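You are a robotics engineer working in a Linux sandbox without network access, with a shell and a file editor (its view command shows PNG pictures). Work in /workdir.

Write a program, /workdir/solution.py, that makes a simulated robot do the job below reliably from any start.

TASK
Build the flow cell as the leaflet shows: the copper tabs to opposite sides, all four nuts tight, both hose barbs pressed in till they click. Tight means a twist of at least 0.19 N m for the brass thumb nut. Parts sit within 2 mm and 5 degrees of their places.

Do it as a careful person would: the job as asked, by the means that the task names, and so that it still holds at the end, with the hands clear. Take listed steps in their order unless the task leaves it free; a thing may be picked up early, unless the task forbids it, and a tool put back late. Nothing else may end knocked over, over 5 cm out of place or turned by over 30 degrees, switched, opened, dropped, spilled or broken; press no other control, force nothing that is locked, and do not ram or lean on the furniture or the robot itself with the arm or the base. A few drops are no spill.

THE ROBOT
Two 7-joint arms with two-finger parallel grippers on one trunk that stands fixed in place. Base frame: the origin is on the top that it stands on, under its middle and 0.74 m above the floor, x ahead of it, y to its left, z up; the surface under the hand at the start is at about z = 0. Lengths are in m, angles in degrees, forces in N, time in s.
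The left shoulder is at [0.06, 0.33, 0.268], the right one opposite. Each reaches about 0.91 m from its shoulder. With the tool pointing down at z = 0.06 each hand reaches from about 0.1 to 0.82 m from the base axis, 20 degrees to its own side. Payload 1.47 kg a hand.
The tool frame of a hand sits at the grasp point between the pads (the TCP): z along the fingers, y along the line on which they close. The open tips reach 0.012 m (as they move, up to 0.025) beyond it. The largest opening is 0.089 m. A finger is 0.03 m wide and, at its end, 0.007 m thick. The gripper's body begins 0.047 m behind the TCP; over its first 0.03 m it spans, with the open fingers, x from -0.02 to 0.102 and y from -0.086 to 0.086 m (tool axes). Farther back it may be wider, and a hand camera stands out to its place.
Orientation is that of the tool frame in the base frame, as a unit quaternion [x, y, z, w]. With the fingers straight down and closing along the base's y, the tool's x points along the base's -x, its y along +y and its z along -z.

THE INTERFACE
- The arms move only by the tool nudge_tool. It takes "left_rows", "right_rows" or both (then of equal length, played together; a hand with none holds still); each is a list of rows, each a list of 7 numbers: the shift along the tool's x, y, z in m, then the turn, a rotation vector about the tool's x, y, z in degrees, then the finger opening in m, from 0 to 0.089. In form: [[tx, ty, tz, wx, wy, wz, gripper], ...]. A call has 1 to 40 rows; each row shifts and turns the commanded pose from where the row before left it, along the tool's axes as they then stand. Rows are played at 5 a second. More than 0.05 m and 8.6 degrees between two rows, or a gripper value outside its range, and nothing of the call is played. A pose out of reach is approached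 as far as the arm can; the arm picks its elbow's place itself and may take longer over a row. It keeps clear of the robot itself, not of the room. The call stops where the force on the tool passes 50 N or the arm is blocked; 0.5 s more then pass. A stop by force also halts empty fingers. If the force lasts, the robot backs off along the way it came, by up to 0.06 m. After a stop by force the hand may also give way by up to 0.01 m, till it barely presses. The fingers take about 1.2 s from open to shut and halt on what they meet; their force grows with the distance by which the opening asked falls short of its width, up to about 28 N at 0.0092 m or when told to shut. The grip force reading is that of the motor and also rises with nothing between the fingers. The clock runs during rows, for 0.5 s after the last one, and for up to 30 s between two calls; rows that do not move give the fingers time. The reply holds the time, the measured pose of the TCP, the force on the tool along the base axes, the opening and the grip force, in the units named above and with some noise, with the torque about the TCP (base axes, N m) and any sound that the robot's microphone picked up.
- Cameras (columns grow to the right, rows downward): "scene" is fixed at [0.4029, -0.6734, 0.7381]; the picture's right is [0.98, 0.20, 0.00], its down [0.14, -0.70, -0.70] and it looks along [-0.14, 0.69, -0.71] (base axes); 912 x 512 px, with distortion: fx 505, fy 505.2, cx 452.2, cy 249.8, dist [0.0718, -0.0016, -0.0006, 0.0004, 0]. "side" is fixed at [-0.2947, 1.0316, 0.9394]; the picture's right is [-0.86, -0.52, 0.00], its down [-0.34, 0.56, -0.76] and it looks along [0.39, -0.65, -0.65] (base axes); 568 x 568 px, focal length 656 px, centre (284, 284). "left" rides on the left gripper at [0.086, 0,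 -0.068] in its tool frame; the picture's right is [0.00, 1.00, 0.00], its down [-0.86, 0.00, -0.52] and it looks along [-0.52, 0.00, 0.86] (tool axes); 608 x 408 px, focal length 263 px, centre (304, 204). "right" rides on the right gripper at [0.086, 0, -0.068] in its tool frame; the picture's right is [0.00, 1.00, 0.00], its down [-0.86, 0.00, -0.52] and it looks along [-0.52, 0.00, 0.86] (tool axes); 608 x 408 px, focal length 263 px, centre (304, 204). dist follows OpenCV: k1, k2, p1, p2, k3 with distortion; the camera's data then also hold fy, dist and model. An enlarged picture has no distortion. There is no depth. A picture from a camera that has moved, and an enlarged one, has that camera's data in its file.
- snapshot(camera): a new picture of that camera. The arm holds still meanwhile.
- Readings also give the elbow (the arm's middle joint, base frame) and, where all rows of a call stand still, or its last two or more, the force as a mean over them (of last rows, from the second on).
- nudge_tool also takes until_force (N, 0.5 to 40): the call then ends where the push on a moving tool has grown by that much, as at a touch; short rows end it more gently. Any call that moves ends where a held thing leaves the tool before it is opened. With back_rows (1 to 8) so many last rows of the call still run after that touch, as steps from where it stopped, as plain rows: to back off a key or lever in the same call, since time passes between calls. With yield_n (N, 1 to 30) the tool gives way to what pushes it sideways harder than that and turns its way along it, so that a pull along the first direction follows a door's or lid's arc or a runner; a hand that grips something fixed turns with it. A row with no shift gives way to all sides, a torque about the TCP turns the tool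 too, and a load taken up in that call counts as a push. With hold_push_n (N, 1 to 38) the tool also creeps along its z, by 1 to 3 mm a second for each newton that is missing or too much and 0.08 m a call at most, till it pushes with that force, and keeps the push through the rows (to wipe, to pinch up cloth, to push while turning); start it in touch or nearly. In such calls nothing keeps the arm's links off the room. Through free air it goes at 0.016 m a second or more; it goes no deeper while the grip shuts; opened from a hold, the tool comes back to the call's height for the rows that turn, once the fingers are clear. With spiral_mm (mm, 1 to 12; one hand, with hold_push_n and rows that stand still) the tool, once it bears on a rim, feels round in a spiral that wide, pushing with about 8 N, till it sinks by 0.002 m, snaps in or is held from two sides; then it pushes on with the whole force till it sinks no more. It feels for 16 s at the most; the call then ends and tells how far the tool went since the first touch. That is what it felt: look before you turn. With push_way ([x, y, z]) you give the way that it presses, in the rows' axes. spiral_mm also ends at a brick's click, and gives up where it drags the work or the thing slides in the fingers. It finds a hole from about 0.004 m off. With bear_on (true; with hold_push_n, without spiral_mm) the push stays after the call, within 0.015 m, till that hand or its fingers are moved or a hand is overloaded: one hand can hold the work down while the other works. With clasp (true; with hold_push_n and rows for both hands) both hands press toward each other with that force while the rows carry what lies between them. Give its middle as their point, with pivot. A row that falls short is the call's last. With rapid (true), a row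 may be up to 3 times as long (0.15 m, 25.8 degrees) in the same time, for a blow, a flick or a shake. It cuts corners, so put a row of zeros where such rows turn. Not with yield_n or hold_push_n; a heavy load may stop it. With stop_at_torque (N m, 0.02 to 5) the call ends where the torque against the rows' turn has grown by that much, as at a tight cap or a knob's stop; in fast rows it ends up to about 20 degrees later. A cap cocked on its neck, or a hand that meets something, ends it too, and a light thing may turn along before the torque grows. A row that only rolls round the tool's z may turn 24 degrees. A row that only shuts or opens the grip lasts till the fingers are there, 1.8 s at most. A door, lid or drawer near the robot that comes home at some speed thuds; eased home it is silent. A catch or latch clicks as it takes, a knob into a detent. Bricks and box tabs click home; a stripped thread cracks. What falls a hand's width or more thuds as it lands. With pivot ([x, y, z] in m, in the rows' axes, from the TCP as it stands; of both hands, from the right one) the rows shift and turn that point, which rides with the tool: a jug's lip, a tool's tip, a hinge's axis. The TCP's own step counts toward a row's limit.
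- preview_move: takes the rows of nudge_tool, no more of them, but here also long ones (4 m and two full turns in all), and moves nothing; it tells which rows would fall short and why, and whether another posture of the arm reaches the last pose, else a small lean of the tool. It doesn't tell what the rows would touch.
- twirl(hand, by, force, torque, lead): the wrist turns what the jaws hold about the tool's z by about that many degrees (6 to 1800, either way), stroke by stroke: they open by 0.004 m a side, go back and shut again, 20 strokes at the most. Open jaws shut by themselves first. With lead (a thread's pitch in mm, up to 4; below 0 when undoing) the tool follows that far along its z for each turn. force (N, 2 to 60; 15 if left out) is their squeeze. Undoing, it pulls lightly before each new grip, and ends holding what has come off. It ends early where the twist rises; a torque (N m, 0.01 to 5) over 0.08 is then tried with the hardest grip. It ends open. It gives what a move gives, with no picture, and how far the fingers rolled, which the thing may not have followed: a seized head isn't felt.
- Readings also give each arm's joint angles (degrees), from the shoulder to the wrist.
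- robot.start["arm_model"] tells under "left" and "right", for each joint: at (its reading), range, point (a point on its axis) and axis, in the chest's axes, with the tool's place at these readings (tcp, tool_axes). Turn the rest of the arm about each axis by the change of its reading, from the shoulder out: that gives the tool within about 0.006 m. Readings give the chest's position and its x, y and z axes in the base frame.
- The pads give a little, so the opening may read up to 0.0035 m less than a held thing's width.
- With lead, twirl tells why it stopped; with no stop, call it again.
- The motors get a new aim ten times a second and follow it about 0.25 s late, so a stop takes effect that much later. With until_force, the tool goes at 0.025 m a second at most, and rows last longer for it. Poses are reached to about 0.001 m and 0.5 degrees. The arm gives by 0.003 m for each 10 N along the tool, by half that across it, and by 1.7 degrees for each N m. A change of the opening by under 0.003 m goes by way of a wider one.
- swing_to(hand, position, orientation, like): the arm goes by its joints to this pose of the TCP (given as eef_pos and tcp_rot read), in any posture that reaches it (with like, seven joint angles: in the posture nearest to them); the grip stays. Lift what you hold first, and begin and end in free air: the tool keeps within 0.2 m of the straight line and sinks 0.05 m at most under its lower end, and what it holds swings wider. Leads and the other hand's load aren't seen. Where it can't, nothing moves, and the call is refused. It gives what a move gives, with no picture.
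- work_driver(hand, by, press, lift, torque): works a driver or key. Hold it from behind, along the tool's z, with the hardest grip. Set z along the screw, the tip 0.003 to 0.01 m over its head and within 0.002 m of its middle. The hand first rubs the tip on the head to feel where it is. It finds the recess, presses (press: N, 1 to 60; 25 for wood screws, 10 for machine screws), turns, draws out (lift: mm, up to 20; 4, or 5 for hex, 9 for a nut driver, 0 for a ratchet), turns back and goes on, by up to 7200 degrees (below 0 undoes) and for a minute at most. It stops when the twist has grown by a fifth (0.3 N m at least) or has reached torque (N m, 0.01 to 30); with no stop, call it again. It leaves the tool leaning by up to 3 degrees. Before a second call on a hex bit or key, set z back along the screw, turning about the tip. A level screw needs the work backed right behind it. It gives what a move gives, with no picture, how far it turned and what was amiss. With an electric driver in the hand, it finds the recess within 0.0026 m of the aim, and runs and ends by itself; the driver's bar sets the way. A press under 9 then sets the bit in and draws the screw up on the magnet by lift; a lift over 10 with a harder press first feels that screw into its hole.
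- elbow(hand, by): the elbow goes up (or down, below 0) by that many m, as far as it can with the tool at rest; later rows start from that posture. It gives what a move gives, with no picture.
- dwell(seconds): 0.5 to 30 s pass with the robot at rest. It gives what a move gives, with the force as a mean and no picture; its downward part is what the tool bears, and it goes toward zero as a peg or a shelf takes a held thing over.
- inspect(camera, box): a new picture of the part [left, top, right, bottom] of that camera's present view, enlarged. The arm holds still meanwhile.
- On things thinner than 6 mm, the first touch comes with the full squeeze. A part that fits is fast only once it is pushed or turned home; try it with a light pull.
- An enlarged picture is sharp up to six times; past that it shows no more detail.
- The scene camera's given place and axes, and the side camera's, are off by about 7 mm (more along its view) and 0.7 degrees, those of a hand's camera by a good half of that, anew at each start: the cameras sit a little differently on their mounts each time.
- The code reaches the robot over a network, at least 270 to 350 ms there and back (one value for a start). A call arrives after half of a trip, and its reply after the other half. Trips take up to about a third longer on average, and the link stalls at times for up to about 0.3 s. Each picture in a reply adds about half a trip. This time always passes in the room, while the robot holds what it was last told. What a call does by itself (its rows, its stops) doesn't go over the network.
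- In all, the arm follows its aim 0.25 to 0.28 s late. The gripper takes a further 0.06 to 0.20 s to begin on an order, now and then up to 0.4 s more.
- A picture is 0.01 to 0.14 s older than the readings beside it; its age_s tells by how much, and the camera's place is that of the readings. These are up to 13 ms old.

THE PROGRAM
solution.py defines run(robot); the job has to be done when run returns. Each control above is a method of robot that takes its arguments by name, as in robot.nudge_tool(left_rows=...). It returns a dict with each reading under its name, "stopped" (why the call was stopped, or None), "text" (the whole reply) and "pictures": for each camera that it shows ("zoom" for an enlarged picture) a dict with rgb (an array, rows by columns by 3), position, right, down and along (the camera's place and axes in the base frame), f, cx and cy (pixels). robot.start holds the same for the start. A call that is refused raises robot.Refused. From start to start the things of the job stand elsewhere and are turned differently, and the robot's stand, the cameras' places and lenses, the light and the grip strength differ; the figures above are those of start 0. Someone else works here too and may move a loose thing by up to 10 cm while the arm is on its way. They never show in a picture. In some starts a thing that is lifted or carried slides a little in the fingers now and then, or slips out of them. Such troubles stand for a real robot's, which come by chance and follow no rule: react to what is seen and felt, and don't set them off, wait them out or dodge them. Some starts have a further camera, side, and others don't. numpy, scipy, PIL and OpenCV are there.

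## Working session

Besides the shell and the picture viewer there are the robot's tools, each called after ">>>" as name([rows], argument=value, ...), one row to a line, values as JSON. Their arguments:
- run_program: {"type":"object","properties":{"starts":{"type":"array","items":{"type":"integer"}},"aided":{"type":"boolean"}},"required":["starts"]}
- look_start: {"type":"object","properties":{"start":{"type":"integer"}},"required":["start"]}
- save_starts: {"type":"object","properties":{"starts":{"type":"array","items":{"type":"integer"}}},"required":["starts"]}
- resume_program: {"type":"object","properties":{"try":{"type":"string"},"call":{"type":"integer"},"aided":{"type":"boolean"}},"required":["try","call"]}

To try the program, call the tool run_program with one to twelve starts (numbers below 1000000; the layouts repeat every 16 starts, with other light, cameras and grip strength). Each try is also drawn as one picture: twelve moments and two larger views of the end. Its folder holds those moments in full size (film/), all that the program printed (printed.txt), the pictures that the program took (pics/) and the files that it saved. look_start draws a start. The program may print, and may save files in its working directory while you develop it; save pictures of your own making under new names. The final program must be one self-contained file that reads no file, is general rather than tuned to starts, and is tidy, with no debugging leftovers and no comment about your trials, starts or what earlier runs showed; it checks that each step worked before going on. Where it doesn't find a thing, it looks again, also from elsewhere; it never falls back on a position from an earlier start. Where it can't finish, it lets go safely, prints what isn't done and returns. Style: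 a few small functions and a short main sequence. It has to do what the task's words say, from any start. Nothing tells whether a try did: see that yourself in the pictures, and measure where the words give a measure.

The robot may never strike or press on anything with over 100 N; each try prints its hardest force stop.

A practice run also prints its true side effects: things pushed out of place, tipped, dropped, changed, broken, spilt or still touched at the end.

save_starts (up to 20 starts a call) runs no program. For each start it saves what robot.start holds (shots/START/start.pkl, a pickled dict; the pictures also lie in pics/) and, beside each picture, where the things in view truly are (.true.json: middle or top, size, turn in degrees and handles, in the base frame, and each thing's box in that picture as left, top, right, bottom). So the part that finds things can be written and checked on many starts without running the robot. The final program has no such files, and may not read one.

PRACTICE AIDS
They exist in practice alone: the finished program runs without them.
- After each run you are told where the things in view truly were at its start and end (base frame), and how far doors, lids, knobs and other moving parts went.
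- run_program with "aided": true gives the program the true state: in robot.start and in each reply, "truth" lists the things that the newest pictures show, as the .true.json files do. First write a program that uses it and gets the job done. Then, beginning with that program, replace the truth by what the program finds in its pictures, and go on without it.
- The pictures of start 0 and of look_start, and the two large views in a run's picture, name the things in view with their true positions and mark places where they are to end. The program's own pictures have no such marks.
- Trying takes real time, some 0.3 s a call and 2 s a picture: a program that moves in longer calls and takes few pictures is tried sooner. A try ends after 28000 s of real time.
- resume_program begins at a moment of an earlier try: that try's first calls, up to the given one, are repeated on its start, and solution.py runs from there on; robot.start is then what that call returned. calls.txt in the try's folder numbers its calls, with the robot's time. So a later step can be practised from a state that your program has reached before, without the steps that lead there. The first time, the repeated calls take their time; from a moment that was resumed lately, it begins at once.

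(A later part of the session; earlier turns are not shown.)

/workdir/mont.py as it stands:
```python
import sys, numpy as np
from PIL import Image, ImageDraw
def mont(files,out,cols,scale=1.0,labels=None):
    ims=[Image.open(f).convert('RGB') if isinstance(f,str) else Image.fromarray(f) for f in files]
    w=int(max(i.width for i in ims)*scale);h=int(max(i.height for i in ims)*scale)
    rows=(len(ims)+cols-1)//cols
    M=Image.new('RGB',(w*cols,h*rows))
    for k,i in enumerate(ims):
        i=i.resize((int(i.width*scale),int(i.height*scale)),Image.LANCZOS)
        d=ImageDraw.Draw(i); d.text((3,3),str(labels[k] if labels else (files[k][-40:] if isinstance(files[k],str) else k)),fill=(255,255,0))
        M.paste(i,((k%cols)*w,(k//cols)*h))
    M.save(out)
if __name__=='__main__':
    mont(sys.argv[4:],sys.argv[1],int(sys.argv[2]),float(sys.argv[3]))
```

```bash
cd /workdir && cat > L.sh <<'EOF'
# L.sh DIR FROM TO [regex to drop] : compact log between two call numbers
awk -v a=$2 -v b=$3 '$1>=a && $1<=b' $1/log.txt | grep -v -E "${4:-^$}" | grep -v -E "^[0-9]+ [0-9]+s twirl " | sed -E "s/^([0-9]+) [0-9]+s +/\1 /; s/'stopped': 'stopped in row ([0-9]+)[^,]*FORCE'.*/STOP\1/; s/the twist at the wrist rose to the torque asked for/TWIST/; s/'by': 1500, 'lead': 1, 'force': 15, //; s/'until_force': /uf/; s/ would fall short: row [0-9, ]*//; s/ \(1 is at the shoulder\)//; s/ J +(\{|$)/ \1/; s/  +/ /g" | cut -c1-${W:-170}
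EOF
sh L.sh runs/023_start0 790 1136 "sighted|listed|nudge [0-9]+  |elbow|swing|preview|hover|early|plan " | head -150
```

```text
790 r nudge 9 {uf8} (278.7 28.8 127.1 y-25.1 t0.2) F [-0.3 -0.1 0.9] w25.8/28 J [14 -1 45 136 1 45 83] {STOP8
790 entry (-51.0 33.3 93.4 y-40.3 t0.2) [0.8 0. ]
791 r nudge 2 {uf6} (278.5 26.5 134.0 y-24.6 t0.7) F [-0.6 0. -0.6] w25.8/28 
792 mark (309.6 80.8 -0.0 y90.2 t0.0) 0.800
792 cell nut (-53.7 32.8 100.9 y-39.8 t1.7) 0.814 moved 1.177
796 r nudge 8 {uf8} (278.8 27.4 126.7 y-24.7 t0.8) F [-0.7 -2.1 6.3] w25.8/28 J [14 -2 45 137 1 44 83] 
796 entry (-52.8 32.4 93.6 y-39.9 t0.1) [-0.8 0. ]
797 r nudge 2 {uf6} (277.2 27.7 132.1 y-25.0 t0.7) F [-0.7 -0.1 -0.1] w25.8/28 
798 mark (309.5 80.8 -0.0 y90.2 t0.0) 0.766
798 cell nut (-52.9 33.2 100.4 y-40.2 t2.1) 0.797 moved 1.675
801 r nudge 8 {uf8} (276.7 28.0 121.0 y-25.0 t0.6) F [-2.1 -1.1 2. ] w25.1/28 J [14 -1 45 137 0 44 84] 
801 entry (-52.6 33.7 89.3 y-40.2 t0.2) [0. 0.8]
802 r nudge 6 {uf5} (276.7 28.0 121.0 y-25.1 t0.6) F [ 0. -1. -0.5] w25.1/28 J [14 -1 45 137 0 43 84] {STOP3
802 seated (-52.6 33.7 89.3 y-40.3 t0.2) False
806 mark (309.5 80.8 -0.0 y90.2 t0.0) 0.744
806 cell nut (-52.8 33.7 88.1 y-39.9 t1.3) 0.847 moved 0.823
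809 mark (309.8 79.1 -0.0 y90.2 t0.0) 0.707
809 cell nut (52.8 32.8 88.7 y0.1 t0.5) 0.797 moved 0.537
810 r nudge 8 {uf4} (276.0 131.4 126.3 y150.0 t0.2) F [ 0.4 0.5 -0.1] w35.1/0 J [20 21 49 116 -20 52 -71] 
811 r nudge 7 {uf4} (275.8 131.3 121.7 y150.0 t0.2) F [ 0.6 -0.6 0.4] w35.1/0 J [20 22 48 116 -21 51 -70] 
812 r twirl 0 {'torque': 0.05} (277.0 132.4 118.6 y-89.8 t0.1) F [ 0.2 -0.4 0.4] w38.7/0 {'fingers rolled': 1140.0, 'strokes': 7} 
813 mark (310.1 78.7 -0.0 y90.3 t0.0) 1.000
813 cell nut (53.4 33.2 85.6 y0.1 t0.8) 0.797 moved 0.966
814 r nudge 3 {uf4} (277.0 131.1 118.3 y-89.8 t0.1) F [-0.8 -0.6 0.3] w35.6/0 
815 r twirl 0 {'torque': 0.05} (277.2 132.2 116.3 y-90.6 t0.3) F [-0.4 0. 0.3] w38.4/0 {'fingers rolled': 900.0, 'strokes': 7} 
816 mark (310.2 78.8 0.0 y90.3 t0.0) 0.981
816 cell nut (53.1 33.1 83.7 y0.1 t0.8) 0.831 moved 0.866
817 r nudge 3 {uf4} (276.3 131.5 116.0 y-90.6 t0.3) F [-0.7 -0.6 0.3] w35.5/0 
818 r twirl 0 {'torque': 0.05} (277.0 131.8 116.2 y109.9 t0.7) F [-0.2 0.7 0. ] w38.6/0 {'stopped': 'TWIST', 'fingers rolled': 39.0, 'strokes': 2} 
823 mark (302.4 87.0 -0.0 y90.0 t0.0) 0.794
823 cell nut (-55.5 -28.6 90.4 y-4.1 t7.3) 0.390 moved 5.873
824 r nudge 8 {uf4} (335.8 33.3 124.6 y120.3 t0.1) F [0.4 0.7 0.4] w36.0/0 J [19 7 34 129 -5 46 -64] 
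825 r nudge 6 {uf4} (335.6 34.0 121.2 y120.3 t0.1) F [-0.2 0.3 0.9] w36.0/0 J [19 7 34 129 -6 45 -63] 
826 r twirl 0 {'torque': 0.05} (340.2 36.6 122.7 y104.8 t0.7) F [ 1.1 -0.1 -0.1] w38.7/0 {'stopped': 'TWIST', 'fingers rolled': 2.0, 'strokes': 2} 
828 TROUBLE turning a nut it is not down (TWIST)
831 mark (306.1 87.0 -0.0 y89.9 t0.0) 0.935
831 cell nut (-57.5 -36.4 89.7 y2.6 t5.1) 0.712 moved 6.111
832 r nudge 8 {uf4} (338.8 34.1 126.1 y150.0 t0.3) F [ 0.5 -0.6 -0.7] w35.8/0 J [19 7 34 128 -5 46 -94] 
833 r nudge 6 {uf4} (338.9 34.0 121.0 y150.0 t0.3) F [-0.2 -0.3 -0.2] w35.8/0 J [19 8 34 128 -6 45 -93] 
834 r twirl 0 {'torque': 0.05} (342.6 28.0 117.7 y-100.8 t1.1) F [ 0.3 -0.1 0.6] w38.2/0 {'fingers rolled': 1150.0, 'strokes': 7} 
835 mark (307.4 88.0 -0.0 y92.2 t0.0) 0.380
835 TROUBLE turning a nut the base is not made out
845 measured [[(309.2 80.3 62.4 y89.9 t0.0) 0.851 end plate]]
848 mark (309.4 80.4 0.0 y89.8 t0.0) 0.723
848 cell nut (-52.5 -33.2 85.8 y0.1 t1.3) 0.763 moved 0.123
849 r nudge 8 {uf4} (342.6 28.1 123.4 y-90.2 t0.3) F [-0.1 -0.8 -0.4] w35.5/0 J [42 6 10 129 -1 45 143] 
850 r nudge 7 {uf4} (342.5 28.1 118.7 y-90.2 t0.3) F [-0.3 -0.4 -0.1] w35.5/0 J [42 6 10 129 -2 44 143] 
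851 r twirl 0 {'torque': 0.05} (342.6 28.2 116.6 y3.7 t0.6) F [-0.8 0.4 -0.4] w38.6/0 {'fingers rolled': 865.0, 'strokes': 7} 
852 mark (308.7 81.0 -0.0 y90.3 t0.0) 0.747
852 cell nut (-53.0 -32.4 82.5 y-0.1 t1.8) 0.915 moved 1.311
853 r nudge 3 {uf4} (341.5 29.4 115.3 y3.7 t0.1) F [ 0.5 1.2 -0.7] w35.8/0 
854 r twirl 0 {'torque': 0.05} (342.1 28.5 114.9 y-24.2 t0.2) F [-0.5 -0.4 -0.5] w38.9/0 {'stopped': 'TWIST', 'fingers rolled': 13.0, 'strokes': 2} 
859 mark (309.2 79.9 -0.0 y89.9 t0.0) 0.877
859 cell nut (52.6 -33.9 89.6 y0.2 t0.6) 0.797 moved 1.244
860 r nudge 8 {uf4} (343.0 132.0 126.6 y60.0 t0.4) F [-0.6 0.1 0.6] w35.5/0 J [34 22 28 108 -13 53 7] 
861 r nudge 7 {uf4} (343.4 131.8 121.9 y60.0 t0.1) F [ 0.1 0. -0.5] w35.5/0 J [34 23 28 109 -13 52 7] 
862 r twirl 0 {'torque': 0.05} (342.7 131.4 121.5 y70.8 t0.1) F [ 0.1 -0.3 -0.1] w38.4/0 {'stopped': 'TWIST', 'fingers rolled': 170.0, 'strokes': 4} 
864 TROUBLE turning a nut it is not down (TWIST)
867 mark (309.6 78.9 -0.0 y90.2 t0.0) 0.762
867 cell nut (52.9 -33.2 88.1 y0.2 t0.9) 0.831 moved 0.658
868 r nudge 8 {uf4} (342.9 131.1 125.1 y150.0 t0.1) F [0.8 0.1 0. ] w35.9/0 J [22 25 40 108 -20 54 -78] 
869 r nudge 6 {uf4} (342.5 130.5 120.5 y150.0 t0.1) F [-0.4 0.4 0.7] w35.9/0 J [22 26 40 109 -20 53 -78] 
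870 r twirl 0 {'torque': 0.05} (342.8 131.7 118.4 y-100.0 t0.6) F [-0.2 0.4 0.5] w38.5/0 {'fingers rolled': 1150.0, 'strokes': 7} 
871 mark (307.4 78.6 -0.0 y92.7 t0.0) 0.833
871 cell nut (52.4 -27.9 85.2 y-3.6 t6.1) 0.354 moved 5.261
872 r nudge 6 {uf4} (338.2 133.0 117.2 y-100.0 t0.3) F [ 0.2 -0.4 -0.4] w35.5/0 J [58 21 1 109 0 50 159] 
873 r twirl 0 {'torque': 0.05} (342.8 131.8 116.1 y50.9 t0.5) F [ 0.5 0.5 -0.1] w38.2/0 {'stopped': 'TWIST', 'fingers rolled': 777.0, 'strokes': 8} 
880 mark (309.7 79.6 -0.0 y89.9 t0.0) 0.883
880 cell nut (-51.2 32.7 87.3 y-0.1 t0.8) 0.780 moved 1.832
881 l nudge 8 {uf4} (275.6 27.4 124.8 y-117.2 t0.4) F [ 1.1 -1. -0.7] w36.4/0 J [-48 37 105 143 -44 57 -30] 
882 l nudge 7 {uf4} (275.8 27.6 121.0 y-117.2 t0.1) F [ 0.5 -1. -0.3] w36.4/0 J [-48 37 104 143 -44 56 -29] 
883 l twirl 0 {'torque': 0.05} (277.0 27.8 118.3 y102.2 t0.5) F [0.2 0.2 0.3] w38.3/0 {'fingers rolled': 1040.0, 'strokes': 7} 
884 mark (309.4 80.9 -0.0 y90.2 t0.0) 1.000
884 cell nut (-53.6 33.1 85.0 y-0.0 t1.9) 0.712 moved 1.370
885 l nudge 3 {uf4} (276.8 28.7 116.9 y102.2 t0.1) F [-0.1 -0.2 -0.2] w35.3/0 
886 l twirl 0 {'torque': 0.05} (276.7 28.5 114.6 y102.3 t0.2) F [ 0.3 -0.4 0.6] w38.6/0 {'fingers rolled': 900.0, 'strokes': 7} 
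887 mark (309.3 80.8 0.0 y90.3 t0.0) 0.981
887 cell nut (-53.3 33.4 82.7 y-0.1 t0.6) 0.763 moved 0.908
888 l nudge 2 {uf4} (276.8 28.4 115.4 y102.3 t0.2) F [0.5 1.1 0.2] w36.2/0 
889 l twirl 0 {'torque': 0.05} (276.4 27.8 115.3 y-169.2 t0.3) F [0.5 1.1 0.9] w38.3/0 {'stopped': 'TWIST', 'fingers rolled': 63.0, 'strokes': 3} 
896 mark (309.7 79.4 -0.0 y90.2 t0.0) 0.626
896 cell nut (52.7 33.4 83.5 y0.0 t0.5) 0.864 moved 0.357
897 r nudge 8 {uf4} (275.4 133.2 119.2 y150.3 t0.3) F [-0.7 -0.3 0.4] w35.5/0 J [58 16 7 116 -2 48 -84] 
898 r nudge 6 {uf4} (276.1 132.5 114.3 y150.3 t0.3) F [ 0.9 -0.8 -0.1] w35.5/0 J [58 16 7 117 -2 48 -84] 
899 r twirl 0 {'torque': 0.25} (276.8 131.9 113.7 y-40.3 t0.3) F [-0.4 -0.1 -0.5] w39.7/0 {'stopped': 'TWIST', 'fingers rolled': 179.0, 'strokes': 3} 
904 mark (309.7 78.5 0.0 y90.0 t0.0) 0.750
904 cell nut (-50.6 -33.4 82.5 y0.1 t0.7) 0.847 moved 1.768
905 r nudge 8 {uf4} (342.7 26.2 119.5 y120.3 t0.1) F [ 0.2 1.1 -0.4] w36.4/0 J [54 6 -2 129 0 45 -69] 
906 r nudge 6 {uf4} (341.8 26.9 113.4 y120.3 t0.1) F [-0.2 0.3 0.7] w36.4/0 J [54 6 -2 130 0 44 -69] 
907 r twirl 0 {'torque': 0.25} (342.8 28.2 112.9 y70.0 t0.1) F [ 0.1 0.3 -0.3] w38.4/0 {'stopped': 'TWIST', 'fingers rolled': 223.0, 'strokes': 4} 
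912 mark (309.5 77.3 -0.0 y90.2 t0.0) 0.795
912 cell nut (54.8 -33.5 82.5 y0.3 t0.4) 0.780 moved 2.409
913 r nudge 8 {uf4} (342.1 129.7 118.6 y150.1 t0.3) F [-0.2 -0.2 0. ] w36.1/0 J [45 21 15 109 -7 51 -87] 
914 r nudge 6 {uf4} (342.5 129.2 115.2 y150.1 t0.2) F [ 0.2 -0.4 -0.4] w36.1/0 J [45 21 15 110 -7 50 -87] 
915 r twirl 0 {'torque': 0.25} (342.3 132.0 115.7 y24.8 t0.7) F [ 0.3 0.3 -0.2] w38.2/0 {'stopped': 'TWIST', 'fingers rolled': 273.0, 'strokes': 6} 
922 mark (309.9 79.6 0.0 y89.7 t0.0) 0.838
922 cell nut (-51.7 33.0 82.0 y0.1 t0.5) 0.759 moved 0.918
923 l nudge 8 {uf4} (276.1 28.5 118.9 y-119.6 t0.1) F [-1.2 0.6 -0.4] w35.5/0 J [-51 30 106 144 -38 52 -36] 
924 l nudge 6 {uf4} (276.1 27.4 114.7 y-119.6 t0.1) F [ 0.1 0.3 -0.1] w35.5/0 J [-50 30 105 144 -38 51 -36] 
925 l twirl 0 {'torque': 0.25} (276.8 28.0 114.1 y105.9 t0.3) F [-0.6 0.1 0.2] w39.4/0 {'stopped': 'TWIST', 'fingers rolled': 118.0, 'strokes': 3} 
933 mark (310.0 79.2 -0.0 y90.1 t0.0) 0.663
933 cell nut (52.8 33.1 82.4 y0.1 t0.2) 0.847 moved 0.734
934 r nudge 8 {uf4} (276.3 131.6 120.7 y149.7 t0.2) F [-0.2 -1. 0.4] w35.4/0 J [102 19 -39 116 15 50 -96] 
935 r nudge 7 {uf4} (276.1 131.2 114.1 y149.7 t0.2) F [ 0.1 1.1 -0.7] w35.4/0 J [101 20 -38 117 16 49 -96] 
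936 r twirl 0 {'torque': 0.25} (277.0 131.6 114.4 y162.6 t0.4) F [ 0.3 -1.5 0.2] w38.3/0 {'stopped': 'TWIST', 'fingers rolled': 37.0, 'strokes': 2} 
941 mark (309.8 79.7 0.0 y90.3 t0.0) 0.722
941 cell nut (-52.2 -32.6 82.5 y0.2 t0.7) 0.847 moved 0.649
942 r nudge 8 {uf4} (343.1 27.5 120.7 y120.1 t0.2) F [-0.2 -0.6 0.4] w36.6/0 J [88 7 -37 129 6 45 -73] 
943 r nudge 7 {uf4} (343.0 27.9 114.3 y120.1 t0.2) F [-0.4 -0.1 0.1] w36.6/0 J [88 8 -37 129 7 44 -74] 
944 r twirl 0 {'torque': 0.25} (342.7 28.1 114.3 y80.9 t0.2) F [ 0.2 -0.1 -0.2] w39.1/0 {'stopped': 'TWIST', 'fingers rolled': 21.0, 'strokes': 2} 
949 mark (309.3 79.4 -0.0 y90.1 t0.0) 0.668
949 cell nut (52.9 -33.2 82.8 y0.2 t1.2) 0.847 moved 0.535
950 r nudge 8 {uf4} (342.1 131.9 119.7 y120.5 t0.3) F [ 0.1 -0.2 0.7] w36.5/0 J [84 23 -28 108 14 52 -71] 
951 r nudge 6 {uf4} (341.3 132.1 114.6 y120.5 t0.2) F [-0.7 -0.1 -0.1] w36.5/0 J [84 23 -28 109 14 51 -71] 
952 r twirl 0 {'torque': 0.25} (342.4 132.6 114.9 y116.1 t0.5) F [-1.8 -0.7 -0.3] w38.3/0 {'stopped': 'TWIST', 'fingers rolled': 1.0, 'strokes': 2} 
959 mark (309.9 79.6 -0.0 y89.7 t0.0) 0.809
959 cell nut (-51.6 33.0 81.8 y-0.0 t0.3) 0.776 moved 1.119
960 l nudge 8 {uf4} (276.6 27.3 118.9 y-119.7 t0.2) F [ 1.1 -1.1 -0.6] w35.3/0 J [-49 33 105 143 -41 54 -34] 
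961 l nudge 6 {uf4} (276.3 27.7 113.4 y-119.7 t0.3) F [ 0.3 -1. 0.7] w35.3/0 J [-48 33 103 144 -41 53 -34] 
962 l twirl 0 {'torque': 0.25} (276.7 27.9 113.2 y-121.6 t0.3) F [ 0.3 -0.9 0.5] w39.3/0 {'stopped': 'TWIST', 'fingers rolled': 47.0, 'strokes': 2} 
969 mark (309.8 79.1 0.0 y90.1 t0.0) 0.651
969 cell nut (52.7 33.0 82.3 y0.2 t0.9) 0.881 moved 0.447
970 r nudge 8 {uf4} (277.6 130.7 119.1 y149.8 t0.3) F [-0.5 0.2 -0.2] w35.7/0 J [102 19 -40 117 16 49 -96] 
971 r nudge 6 {uf4} (276.9 130.9 113.7 y149.7 t0.3) F [-0.3 0.5 -0.2] w35.7/0 J [102 20 -40 117 16 48 -96] 
972 r twirl 0 {'torque': 0.25} (277.4 131.4 114.0 y131.5 t0.0) F [-0.2 -0.3 0. ] w39.5/0 {'stopped': 'TWIST', 'fingers rolled': 17.0, 'strokes': 2} 
977 mark (303.2 77.9 0.0 y89.8 t0.0) 0.710
977 cell nut (-51.8 -30.9 74.7 y2.2 t6.3) 0.391 moved 8.188
978 r nudge 8 {uf4} (336.1 25.5 120.5 y120.0 t0.2) F [0.3 0.1 0.6] w36.1/0 J [102 8 -50 130 8 45 -74] 
979 r nudge 7 {uf4} (336.6 25.8 119.6 y120.3 t0.2) F [-0.1 0.7 0.2] w36.1/0 J [101 8 -50 130 9 45 -75] {STOP5
979 TROUBLE turning a nut the fingers do not get round it
984 mark (298.8 86.6 0.0 y91.2 t0.0) 0.364
984 TROUBLE turning a nut the base is not made out
992 measured [[(309.3 80.2 61.8 y89.7 t0.0) 0.876 end plate]]
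995 mark (302.5 73.2 0.0 y89.8 t0.0) 0.882
995 cell nut (-53.7 -31.4 80.2 y1.7 t3.9) 0.291 moved 3.177
996 r nudge 8 {uf4} (335.3 20.8 119.8 y119.5 t0.1) F [-0.1 -0.3 2.4] w35.9/0 J [103 7 -52 131 8 45 -73] 
997 r nudge 6 {uf4} (336.0 21.4 119.6 y119.3 t0.5) F [ 1.4 -0.6 0. ] w36.5/0 J [103 7 -52 131 8 44 -73] {STOP5
997 TROUBLE turning a nut the fingers do not get round it
1002 mark (293.9 80.5 -0.0 y90.0 t0.0) 0.509
1002 cell nut (-47.1 -24.2 84.2 y-0.9 t3.0) 0.347 moved 10.565
1003 r nudge 8 {uf4} (326.4 27.9 120.0 y-89.9 t0.2) F [-0.6 -0.1 1.3] w36.5/0 J [104 7 -52 131 8 45 137] {STOP8
1003 TROUBLE turning a nut the fingers do not get round it
1008 mark (291.3 85.8 0.0 y91.2 t0.0) 0.203
1008 TROUBLE turning a nut the base is not made out
1016 measured [[(309.1 80.2 62.1 y89.7 t0.0) 0.859 end plate]]
1019 mark (303.5 76.9 0.0 y89.8 t0.0) 0.750
1019 cell nut (-48.9 -31.3 79.4 y-4.1 t12.2) 0.362 moved 5.070
1020 r nudge 8 {uf4} (335.8 25.0 119.8 y119.7 t0.1) F [-0.2 -0.8 -0.1] w35.4/0 J [104 8 -53 130 9 45 -74] 
1021 r nudge 6 {uf4} (336.7 25.1 119.9 y119.7 t0.2) F [0.4 0.5 0.9] w35.4/0 J [104 8 -53 130 9 45 -74] {STOP4
1021 TROUBLE turning a nut the fingers do not get round it
```

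```bash
cd /workdir && grep -E "====|seated|TROUBLE| twirl 0|cell (end|insul|coll)" runs/023_start2/log.txt | sed -E "s/^([0-9]+) [0-9]+s +/\1 /; s/the twist at the wrist rose to the torque asked for/TWIST/; s/'by': 1500, 'lead': 1, 'force': 15, //; s/F \[.*J//" | grep -v -E "==== (washer|nut|gask|graph|memb)|seated.*\(-?5[0-9]\." | cut -c1-150 | head -90; python3 mont.py /tmp/a.png 2 1 $(ls runs/023_start2/k*cellbarb* | tail -2) $(ls runs/023_start2/k*cellendplate* | tail -1) $(ls runs/023_start9/k*cellbarb* | tail -1)
```

```text
177 ==== collector (417.5 577.5 13.0 y6.0 t0.0)
199 cell collector (-0.7 0.8 112.9 y0.9 t0.1) 0.960 moved 1.369
201 cell collector (0.3 -0.0 74.0 y-1.3 t0.3) 0.955 moved 0.416
205 seated (-0.3 -0.0 20.4 y0.2 t0.1) False
209 cell collector (0.9 0.1 20.8 y0.4 t0.4) 0.886 moved 2.127
209 TROUBLE putting in the collector it is not seen in its place
209 ==== collector (310.5 281.0 20.8 y90.3 t0.0)
250 seated (-0.5 -0.4 24.2 y0.1 t0.1) False
280 seated (-0.1 -0.6 36.7 y0.2 t0.1) False
311 seated (0.3 -0.4 37.4 y0.0 t0.0) False
342 seated (0.4 -0.4 43.2 y179.7 t0.1) False
374 seated (-0.3 0.3 43.9 y-0.2 t0.4) False
378 ==== collector (422.5 492.5 13.0 y6.0 t0.0)
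398 cell collector (2.3 -2.5 112.6 y180.0 t0.6) 0.976 moved 0.882
400 cell collector (0.7 0.6 74.8 y-180.0 t0.4) 0.995 moved 0.928
404 seated (-0.2 0.1 55.8 y-180.0 t0.1) False
408 cell collector (-0.8 0.2 55.3 y-179.9 t0.5) 0.906 moved 0.886
408 ==== insulator (192.5 590.0 13.0 y24.0 t0.0)
428 cell insulator (1.0 0.8 111.8 y-179.9 t0.3) 0.945 moved 1.472
430 cell insulator (0.5 0.9 75.8 y179.8 t0.3) 0.966 moved 0.306
435 seated (0.4 -0.5 58.5 y180.0 t0.0) False
439 cell insulator (0.7 -0.2 58.3 y180.0 t0.2) 0.974 moved 0.674
439 ==== end plate (160.0 -65.0 0.0 y18.0 t0.0)
459 cell end plate (-2.1 0.8 113.7 y-0.5 t0.5) 0.904 moved 1.128
461 cell end plate (-1.0 -1.5 100.4 y-0.1 t0.5) 0.906 moved 0.583
467 seated (0.4 -0.9 64.8 y-0.1 t0.2) False
471 cell end plate (0.2 -0.7 64.6 y-0.0 t0.3) 0.890 moved 1.890
524 TROUBLE putting in the washer it does not go in
588 TROUBLE putting in the washer it does not go in
787 TROUBLE putting in the washer it does not go in
896 TROUBLE putting in the nut it does not go in
1003 TROUBLE putting in the nut it does not go in
1063 TROUBLE putting in the nut it does not go in
1161 TROUBLE putting in the nut it is not seen in its place
1174 TROUBLE putting in the nut it has moved
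1260 r twirl 0 {'torque': 0.05} (276.9 332.2 120.2 y-79.9 t0.9)   {'fingers rolled': 1010.0, 'strokes': 7} 
1263 r twirl 0 {'torque': 0.05} (276.8 331.8 117.8 y26.1 t1.0)   {'stopped': 'TWIST', 'fingers rolled': 655.0, 'strokes': 7} 
1263 twirl 01] | left_gripper_width: 0.0316 | left_gripper_force: 0.0 | left_joint angles: [-68.6, -30.9, 2.3, 126.0, 1.3, 84.6, -1.8] | left_elbow: [
1272 r twirl 0 {'torque': 0.05} (343.2 228.0 117.7 y-100.7 t0.4)   {'fingers rolled': 1210.0, 'strokes': 7} 
1275 r twirl 0 {'torque': 0.05} (343.2 227.8 116.3 y33.5 t0.5)   {'stopped': 'TWIST', 'fingers rolled': 439.0, 'strokes': 5} 
1277 TROUBLE turning a nut it is not down (TWIST)
1283 r twirl 0 {'torque': 0.05} (342.8 227.9 114.7 y59.2 t0.1)   {'stopped': 'TWIST', 'fingers rolled': 1.0, 'strokes': 2} 
1283 twirl 0.01] | left_gripper_width: 0.0316 | left_gripper_force: 0.2 | left_joint angles: [-68.5, -30.9, 2.2, 126.0, 1.3, 84.6, -1.7] | left_elbow:
1293 l twirl 0 {'torque': 0.05} (343.4 332.1 116.1 y159.4 t0.5)   {'fingers rolled': 1130.0, 'strokes': 7} 
1296 l twirl 0 {'torque': 0.05} (343.7 331.6 115.7 y-98.9 t0.5)   {'fingers rolled': 440.0, 'strokes': 7} 
1299 l twirl 0 {'torque': 0.05} (343.5 331.8 117.2 y-38.9 t0.1)   {'stopped': 'TWIST', 'fingers rolled': 103.0, 'strokes': 4} 
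1309 r twirl 0 {'torque': 0.05} (264.5 229.9 122.1 y-8.3 t0.0)   {'stopped': 'TWIST', 'fingers rolled': 1.0, 'strokes': 2} 
1311 TROUBLE turning a nut it is not down (TWIST)
1314 TROUBLE turning a nut the base is not made out
1334 r twirl 0 {'torque': 0.05} (277.1 228.3 117.2 y-89.9 t0.8)   {'fingers rolled': 930.0, 'strokes': 6} 
1334 twirl 0.18, 0.1, -0.08] | left_wrist_torque: [0.03, 0.0, 0.02] | left_gripper_width: 0.0356 | left_gripper_force: 0.1 | left_joint angles: [-34.9
1337 r twirl 0 {'torque': 0.05} (276.8 228.3 116.4 y31.6 t0.9)   {'fingers rolled': 600.0, 'strokes': 8} 
1337 twirl 04, 0.03, 0.03] | left_wrist_torque: [0.01, 0.01, -0.01] | left_gripper_width: 0.0356 | left_gripper_force: 0.0 | left_joint angles: [-34.9
1340 r twirl 0 {'torque': 0.05} (276.8 227.8 116.8 y-104.5 t0.3)   {'stopped': 'TWIST', 'fingers rolled': 123.0, 'strokes': 3} 
1348 r twirl 0 {'torque': 0.25} (277.8 332.7 116.9 y58.4 t0.0)   {'stopped': 'TWIST', 'fingers rolled': 27.0, 'strokes': 2} 
1350 TROUBLE turning a nut it is not down (TWIST)
1357 r twirl 0 {'torque': 0.25} (277.2 332.2 115.5 y-35.6 t0.5)   {'stopped': 'TWIST', 'fingers rolled': 1.0, 'strokes': 2} 
1357 twirl 04] | left_gripper_width: 0.0356 | left_gripper_force: 0.1 | left_joint angles: [-34.9, -34.0, -21.4, 125.4, -11.7, 86.6, 12.9] | left_elbo
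1366 r twirl 0 {'torque': 0.25} (343.1 228.2 115.4 y167.1 t0.3)   {'stopped': 'TWIST', 'fingers rolled': 32.0, 'strokes': 2} 
1376 l twirl 0 {'torque': 0.25} (343.4 332.3 115.4 y-81.1 t0.1)   {'stopped': 'TWIST', 'fingers rolled': 42.0, 'strokes': 2} 
1386 r twirl 0 {'torque': 0.25} (277.4 227.8 114.0 y124.6 t0.6)   {'stopped': 'TWIST', 'fingers rolled': 48.0, 'strokes': 2} 
1394 r twirl 0 {'torque': 0.25} (278.5 331.2 114.7 y-36.7 t0.1)   {'stopped': 'TWIST', 'fingers rolled': 2.0, 'strokes': 2} 
1394 twirl 0] | left_gripper_width: 0.0357 | left_gripper_force: 0.1 | left_joint angles: [-35.6, -33.5, -21.2, 125.3, -11.4, 86.5, 12.1] | left_elbow
1403 r twirl 0 {'torque': 0.25} (343.0 227.9 116.2 y-45.1 t0.2)   {'stopped': 'TWIST', 'fingers rolled': 1.0, 'strokes': 2} 
1413 l twirl 0 {'torque': 0.25} (343.5 331.9 115.1 y-21.9 t0.2)   {'stopped': 'TWIST', 'fingers rolled': 21.0, 'strokes': 2} 
1424 r twirl 0 {'torque': 0.25} (277.0 228.3 114.9 y-87.7 t0.5)   {'stopped': 'TWIST', 'fingers rolled': 26.0, 'strokes': 2} 
1426 ==== barb (347.5 67.5 0.0 y0.0 t0.0)
1453 seated (18.0 -0.1 82.0 y80.2 t0.3) True
1457 ==== barb (345.0 110.0 0.0 y0.0 t0.0)
1499 seated (-19.0 0.1 83.5 y39.9 t0.1) True
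```

View /tmp/a.png

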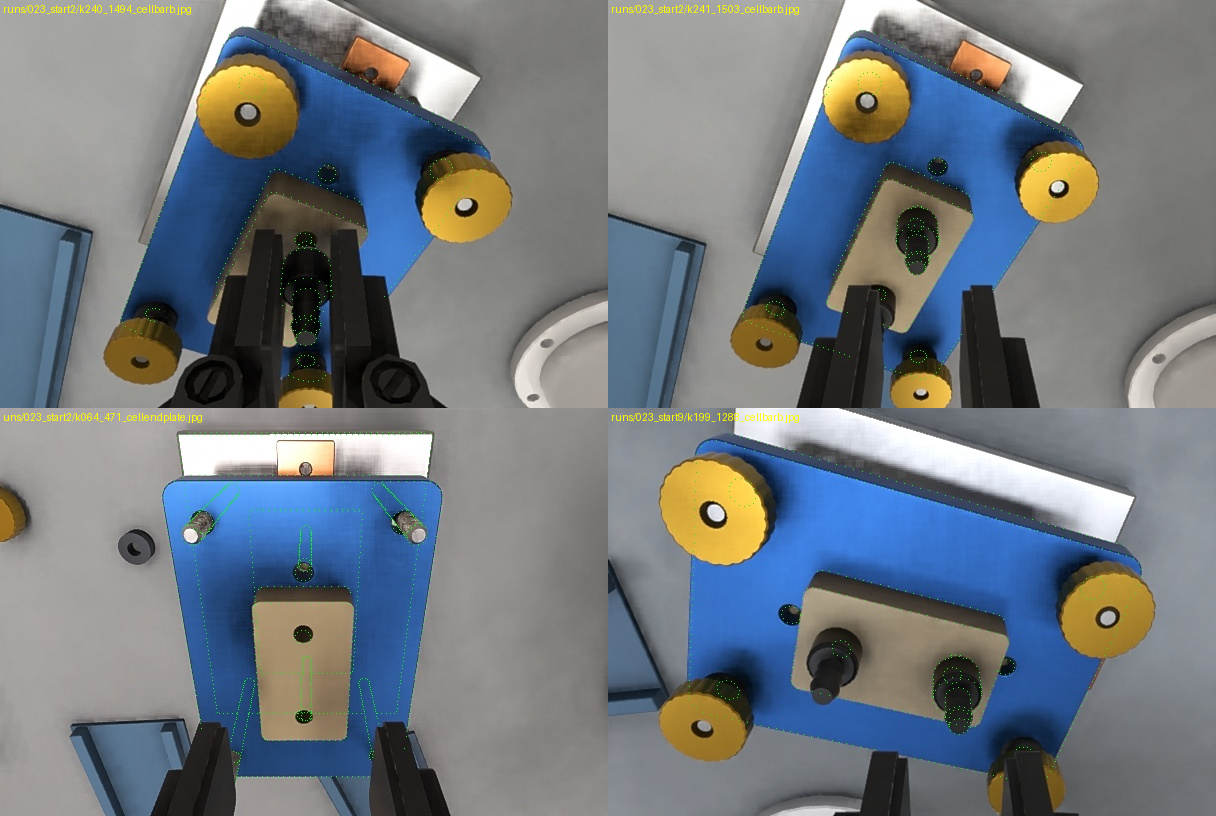

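```bash
cd /workdir && for d in runs/022_start{0,3,5,11} runs/023_start{0,2,9,15}; do echo -n "$d: "; grep -E "seated|cell (end|graph)" $d/log.txt | awk '/seated/{s=$4" "$5" "$6; n=1; next} n&&/cell graphite/{printf "G[%s -> %s] ", s, $7} n&&/cell end/{printf "E[%s -> %s %s] ", s,$8,$10} {n=0}'; echo; done; for s in 9 15; do n=$(grep -E "cell end" runs/023_start$s/log.txt | tail -1 | cut -d' ' -f1); sh L.sh runs/023_start$s $((n-9)) $n "mark"; done; sh L.sh runs/023_start2 462 471 mark; ls runs/023_start2 | grep -v -E "^[dk][0-9]"
```

```text
runs/022_start0: G[(0.1 -0.2 20.5 -> 113.3] G[(0.0 -0.3 22.3 -> 22.0] G[(-0.1 0.1 42.5 -> 116.2] G[(0.1 0.0 43.2 -> 42.5] 
runs/022_start3: G[(0.0 -0.1 20.6 -> 113.5] G[(-0.3 0.1 22.7 -> 21.7] G[(-0.4 0.1 42.2 -> 111.4] G[(-0.5 -0.2 42.9 -> 42.7] 
runs/022_start5: G[(-0.4 -0.1 21.0 -> 110.2] G[(-0.3 0.2 22.4 -> 22.2] G[(-0.4 0.2 41.0 -> 111.8] G[(-0.1 -0.0 43.8 -> 43.2] E[(-0.0 -0.2 59.4 -> 110.5 t7.1)] E[(0.8 -0.2 62.9 -> 62.6 t24.7)] 
runs/022_start11: G[(-0.2 -0.1 22.4 -> 115.9] G[(0.3 0.1 22.3 -> 21.3] G[(0.1 0.2 41.7 -> 114.9] G[(-0.3 0.4 42.8 -> 41.9] E[(-0.2 -0.1 58.3 -> 112.6 t3.8)] E[(-0.3 -0.3 62.9 -> 62.5 t13.4)] E[(-0.2 -0.2 55.3 -> 47.0 t53.7)] 
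runs/023_start0: G[(0.1 -0.0 21.0 -> 110.9] G[(0.2 -0.4 22.6 -> 21.1] G[(0.1 0.3 43.5 -> 112.0] G[(-0.0 -0.2 43.4 -> 42.6] E[(-0.0 -0.3 58.4 -> 109.2 t0.9)] E[(0.2 0.4 63.7 -> 63.8 t0.4)] 
runs/023_start2: G[(-0.3 -0.0 20.4 -> 112.2] G[(-0.5 -0.4 24.2 -> 22.1] G[(0.4 -0.4 43.2 -> 112.2] G[(-0.3 0.3 43.9 -> 42.8] E[(0.4 -0.5 58.5 -> 113.7 t0.5)] E[(0.4 -0.9 64.8 -> 64.6 t0.3)] 
runs/023_start9: G[(-0.7 0.1 20.2 -> 111.0] G[(0.0 -0.1 22.3 -> 20.6] G[(0.4 -0.3 42.3 -> 112.5] G[(-0.4 -0.3 42.2 -> 41.8] E[(0.1 -0.2 59.4 -> 113.1 t0.6)] E[(-0.1 -0.7 64.6 -> 63.4 t0.8)] 
runs/023_start15: G[(0.0 -0.1 19.1 -> 112.0] G[(-0.1 -0.3 22.2 -> 20.8] G[(0.1 -0.3 41.4 -> 112.9] G[(0.2 0.3 43.2 -> 42.2] E[(0.5 -0.1 59.3 -> 111.9 t0.5)] E[(0.2 0.3 64.4 -> 64.4 t0.2)] 
493 l nudge 3 {uf6} (259.6 330.9 137.5 y-89.7 t0.5) F [-0.6 0.2 -3.7] w33.8/28 
494 cell end plate (0.3 -0.1 100.0 y-179.7 t0.6) 0.858 moved 0.470
495 l nudge 2 (259.2 330.3 133.5 y-90.2 t0.4) F [ 0.1 0.2 -4.3] w33.8/28 
496 l nudge 8 {uf8} (259.4 329.6 127.9 y-90.2 t0.4) F [-0.1 0.7 -4.5] w33.8/28 J [29 -63 -33 174 -32 68 -65] 
496 entry (-1.1 0.2 90.4 y179.8 t0.1) [0. 0.]
497 l nudge 9 {uf10} (259.9 329.8 105.7 y-90.2 t0.4) F [-0.1 -0.6 -4.1] w33.8/28 J [28 -60 -36 176 -35 62 -65] 
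498 l nudge 10 {uf5} (260.4 330.6 102.1 y-90.2 t0.2) F [-1.6 -0.7 -3.9] w33.8/28 J [28 -59 -36 176 -35 61 -65] {STOP4
498 seated (-0.1 -0.7 64.6 y179.8 t0.3) False
499 l nudge 2 (260.4 330.7 102.1 y-90.0 t0.6) F [ 0.7 0.2 -0.5] w39.5/0 
500 l nudge 4 (260.1 330.0 115.3 y-90.2 t0.6) F [ 0. 0.2 -0.4] w39.5/0 
501 l nudge 2 (259.7 329.5 154.5 y-90.0 t0.8) F [-0.1 -0.2 0.7] w39.5/0 
502 cell end plate (-0.3 -0.7 63.4 y179.9 t0.8) 0.873 moved 0.723
502 ==== washer (462.5 -47.5 0.0 y0.0 t0.0)
488 l nudge 2 (310.1 477.6 136.1 y-89.7 t14.9) F [ 0.3 0. -2.4] w34.2/28 
489 l nudge 2 (309.3 476.6 137.0 y-89.7 t14.9) F [-0.8 0.6 -3.6] w34.2/28 
490 l nudge 2 (308.9 476.8 136.7 y-89.2 t15.0) F [ 1. 0.4 -4. ] w34.2/28 
491 l nudge 9 {uf8} (309.2 478.2 130.7 y-89.9 t14.9) F [ 3.1 -2.3 -3.8] w34.2/28 J [33 -55 -69 151 -39 69 -92] 
491 entry (0.4 0.4 90.6 y-0.3 t0.1) [0. 0.]
492 l nudge 9 {uf10} (309.4 478.0 109.1 y-89.6 t14.9) F [ 1.8 -0.9 -2.1] w34.2/28 J [34 -53 -73 152 -41 65 -92] 
493 l nudge 11 {uf5} (309.2 478.0 104.5 y-89.8 t14.9) F [ 3. -1.7 -3.7] w34.2/28 J [34 -53 -74 152 -42 64 -92] {STOP8
493 seated (0.2 0.3 64.4 y-0.2 t0.2) False
494 l nudge 2 (308.4 478.8 104.5 y-89.3 t14.6) F [ 0.3 -0.4 -0.1] w39.5/0 
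495 l nudge 4 (308.6 482.0 116.3 y-89.2 t14.6) F [-0.3 0.3 -0.1] w39.5/0 
496 l nudge 2 (306.6 482.8 157.3 y-89.2 t14.5) F [ 0.6 0.3 -0.6] w39.5/0 
497 cell end plate (0.2 0.7 64.4 y0.1 t0.2) 0.859 moved 1.498
497 ==== washer (322.5 155.0 0.0 y0.0 t0.0)
462 l nudge 2 (310.4 279.7 134.2 y-90.0 t0.2) F [-0.2 -0.3 -2.9] w34.1/24 
463 l nudge 2 (310.7 279.7 134.3 y-90.0 t0.3) F [ 0.1 -0.5 -4.5] w34.1/24 
464 l nudge 2 (310.2 280.8 133.9 y-90.0 t0.3) F [-0.2 0.5 -3.3] w34.1/24 
465 l nudge 8 {uf8} (310.9 281.5 126.8 y-90.0 t0.2) F [-0.7 -3.4 -2.6] w34.1/24 J [-4 -38 16 166 13 51 -89] 
465 entry (0.3 -1.1 89.4 y-0.1 t0.3) [0. 0.]
466 l nudge 9 {uf10} (311.1 281.4 103.4 y-90.0 t0.1) F [-0.7 -4.6 -3.5] w34.1/24 J [-3 -34 17 168 13 45 -89] 
467 l nudge 9 {uf5} (310.7 281.6 102.2 y-90.0 t0.1) F [-0.3 -4.5 -2.2] w34.1/23 J [-3 -33 17 168 13 45 -88] {STOP4
467 seated (0.4 -0.9 64.8 y-0.1 t0.2) False
468 l nudge 2 (310.8 281.5 102.1 y-90.0 t0.2) F [ 0. -0.9 1.2] w39.6/0 
469 l nudge 4 (310.3 281.3 113.5 y-90.0 t0.2) F [ 0.7 -0.8 0.6] w39.6/0 
470 l nudge 2 (310.9 282.9 153.5 y-90.0 t0.2) F [ 0.6 -0.4 -0.7] w39.6/0 
471 cell end plate (0.2 -0.7 64.6 y-0.0 t0.3) 0.890 moved 1.890
471 ==== washer (187.5 77.5 0.0 y0.0 t0.0)
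calls.txt
film
film.png
log.txt
pics
printed.txt
solution.py
```

```bash
cd /workdir && ls && wc -l src/* && nproc && free -g
```

```text
L.sh
ba0.py
build.py
dbg.py
dev.py
ed.py
exp1.py
exp2.py
exp3.py
kin.py
kin0.py
lg.sh
lib0.py
mock.py
mont.py
ortho.py
pics
runs
short.sh
shots
smoke.sh
solution.py
src
src_v1
start0
t.py
t2.py
t3.py
t4.py
t5.py
t6.py
t7.py
truth.py
v
  184 src/a_geometry.py
  180 src/b_vision.py
  118 src/c_finding.py
  195 src/d_arm.py
  192 src/e_bench.py
  427 src/f_steps.py
   52 src/g_main.py
 1348 total
2
               total        used        free      shared  buff/cache   available
Mem:               3           0           3           0           0           3
Swap:              0           0           0
```

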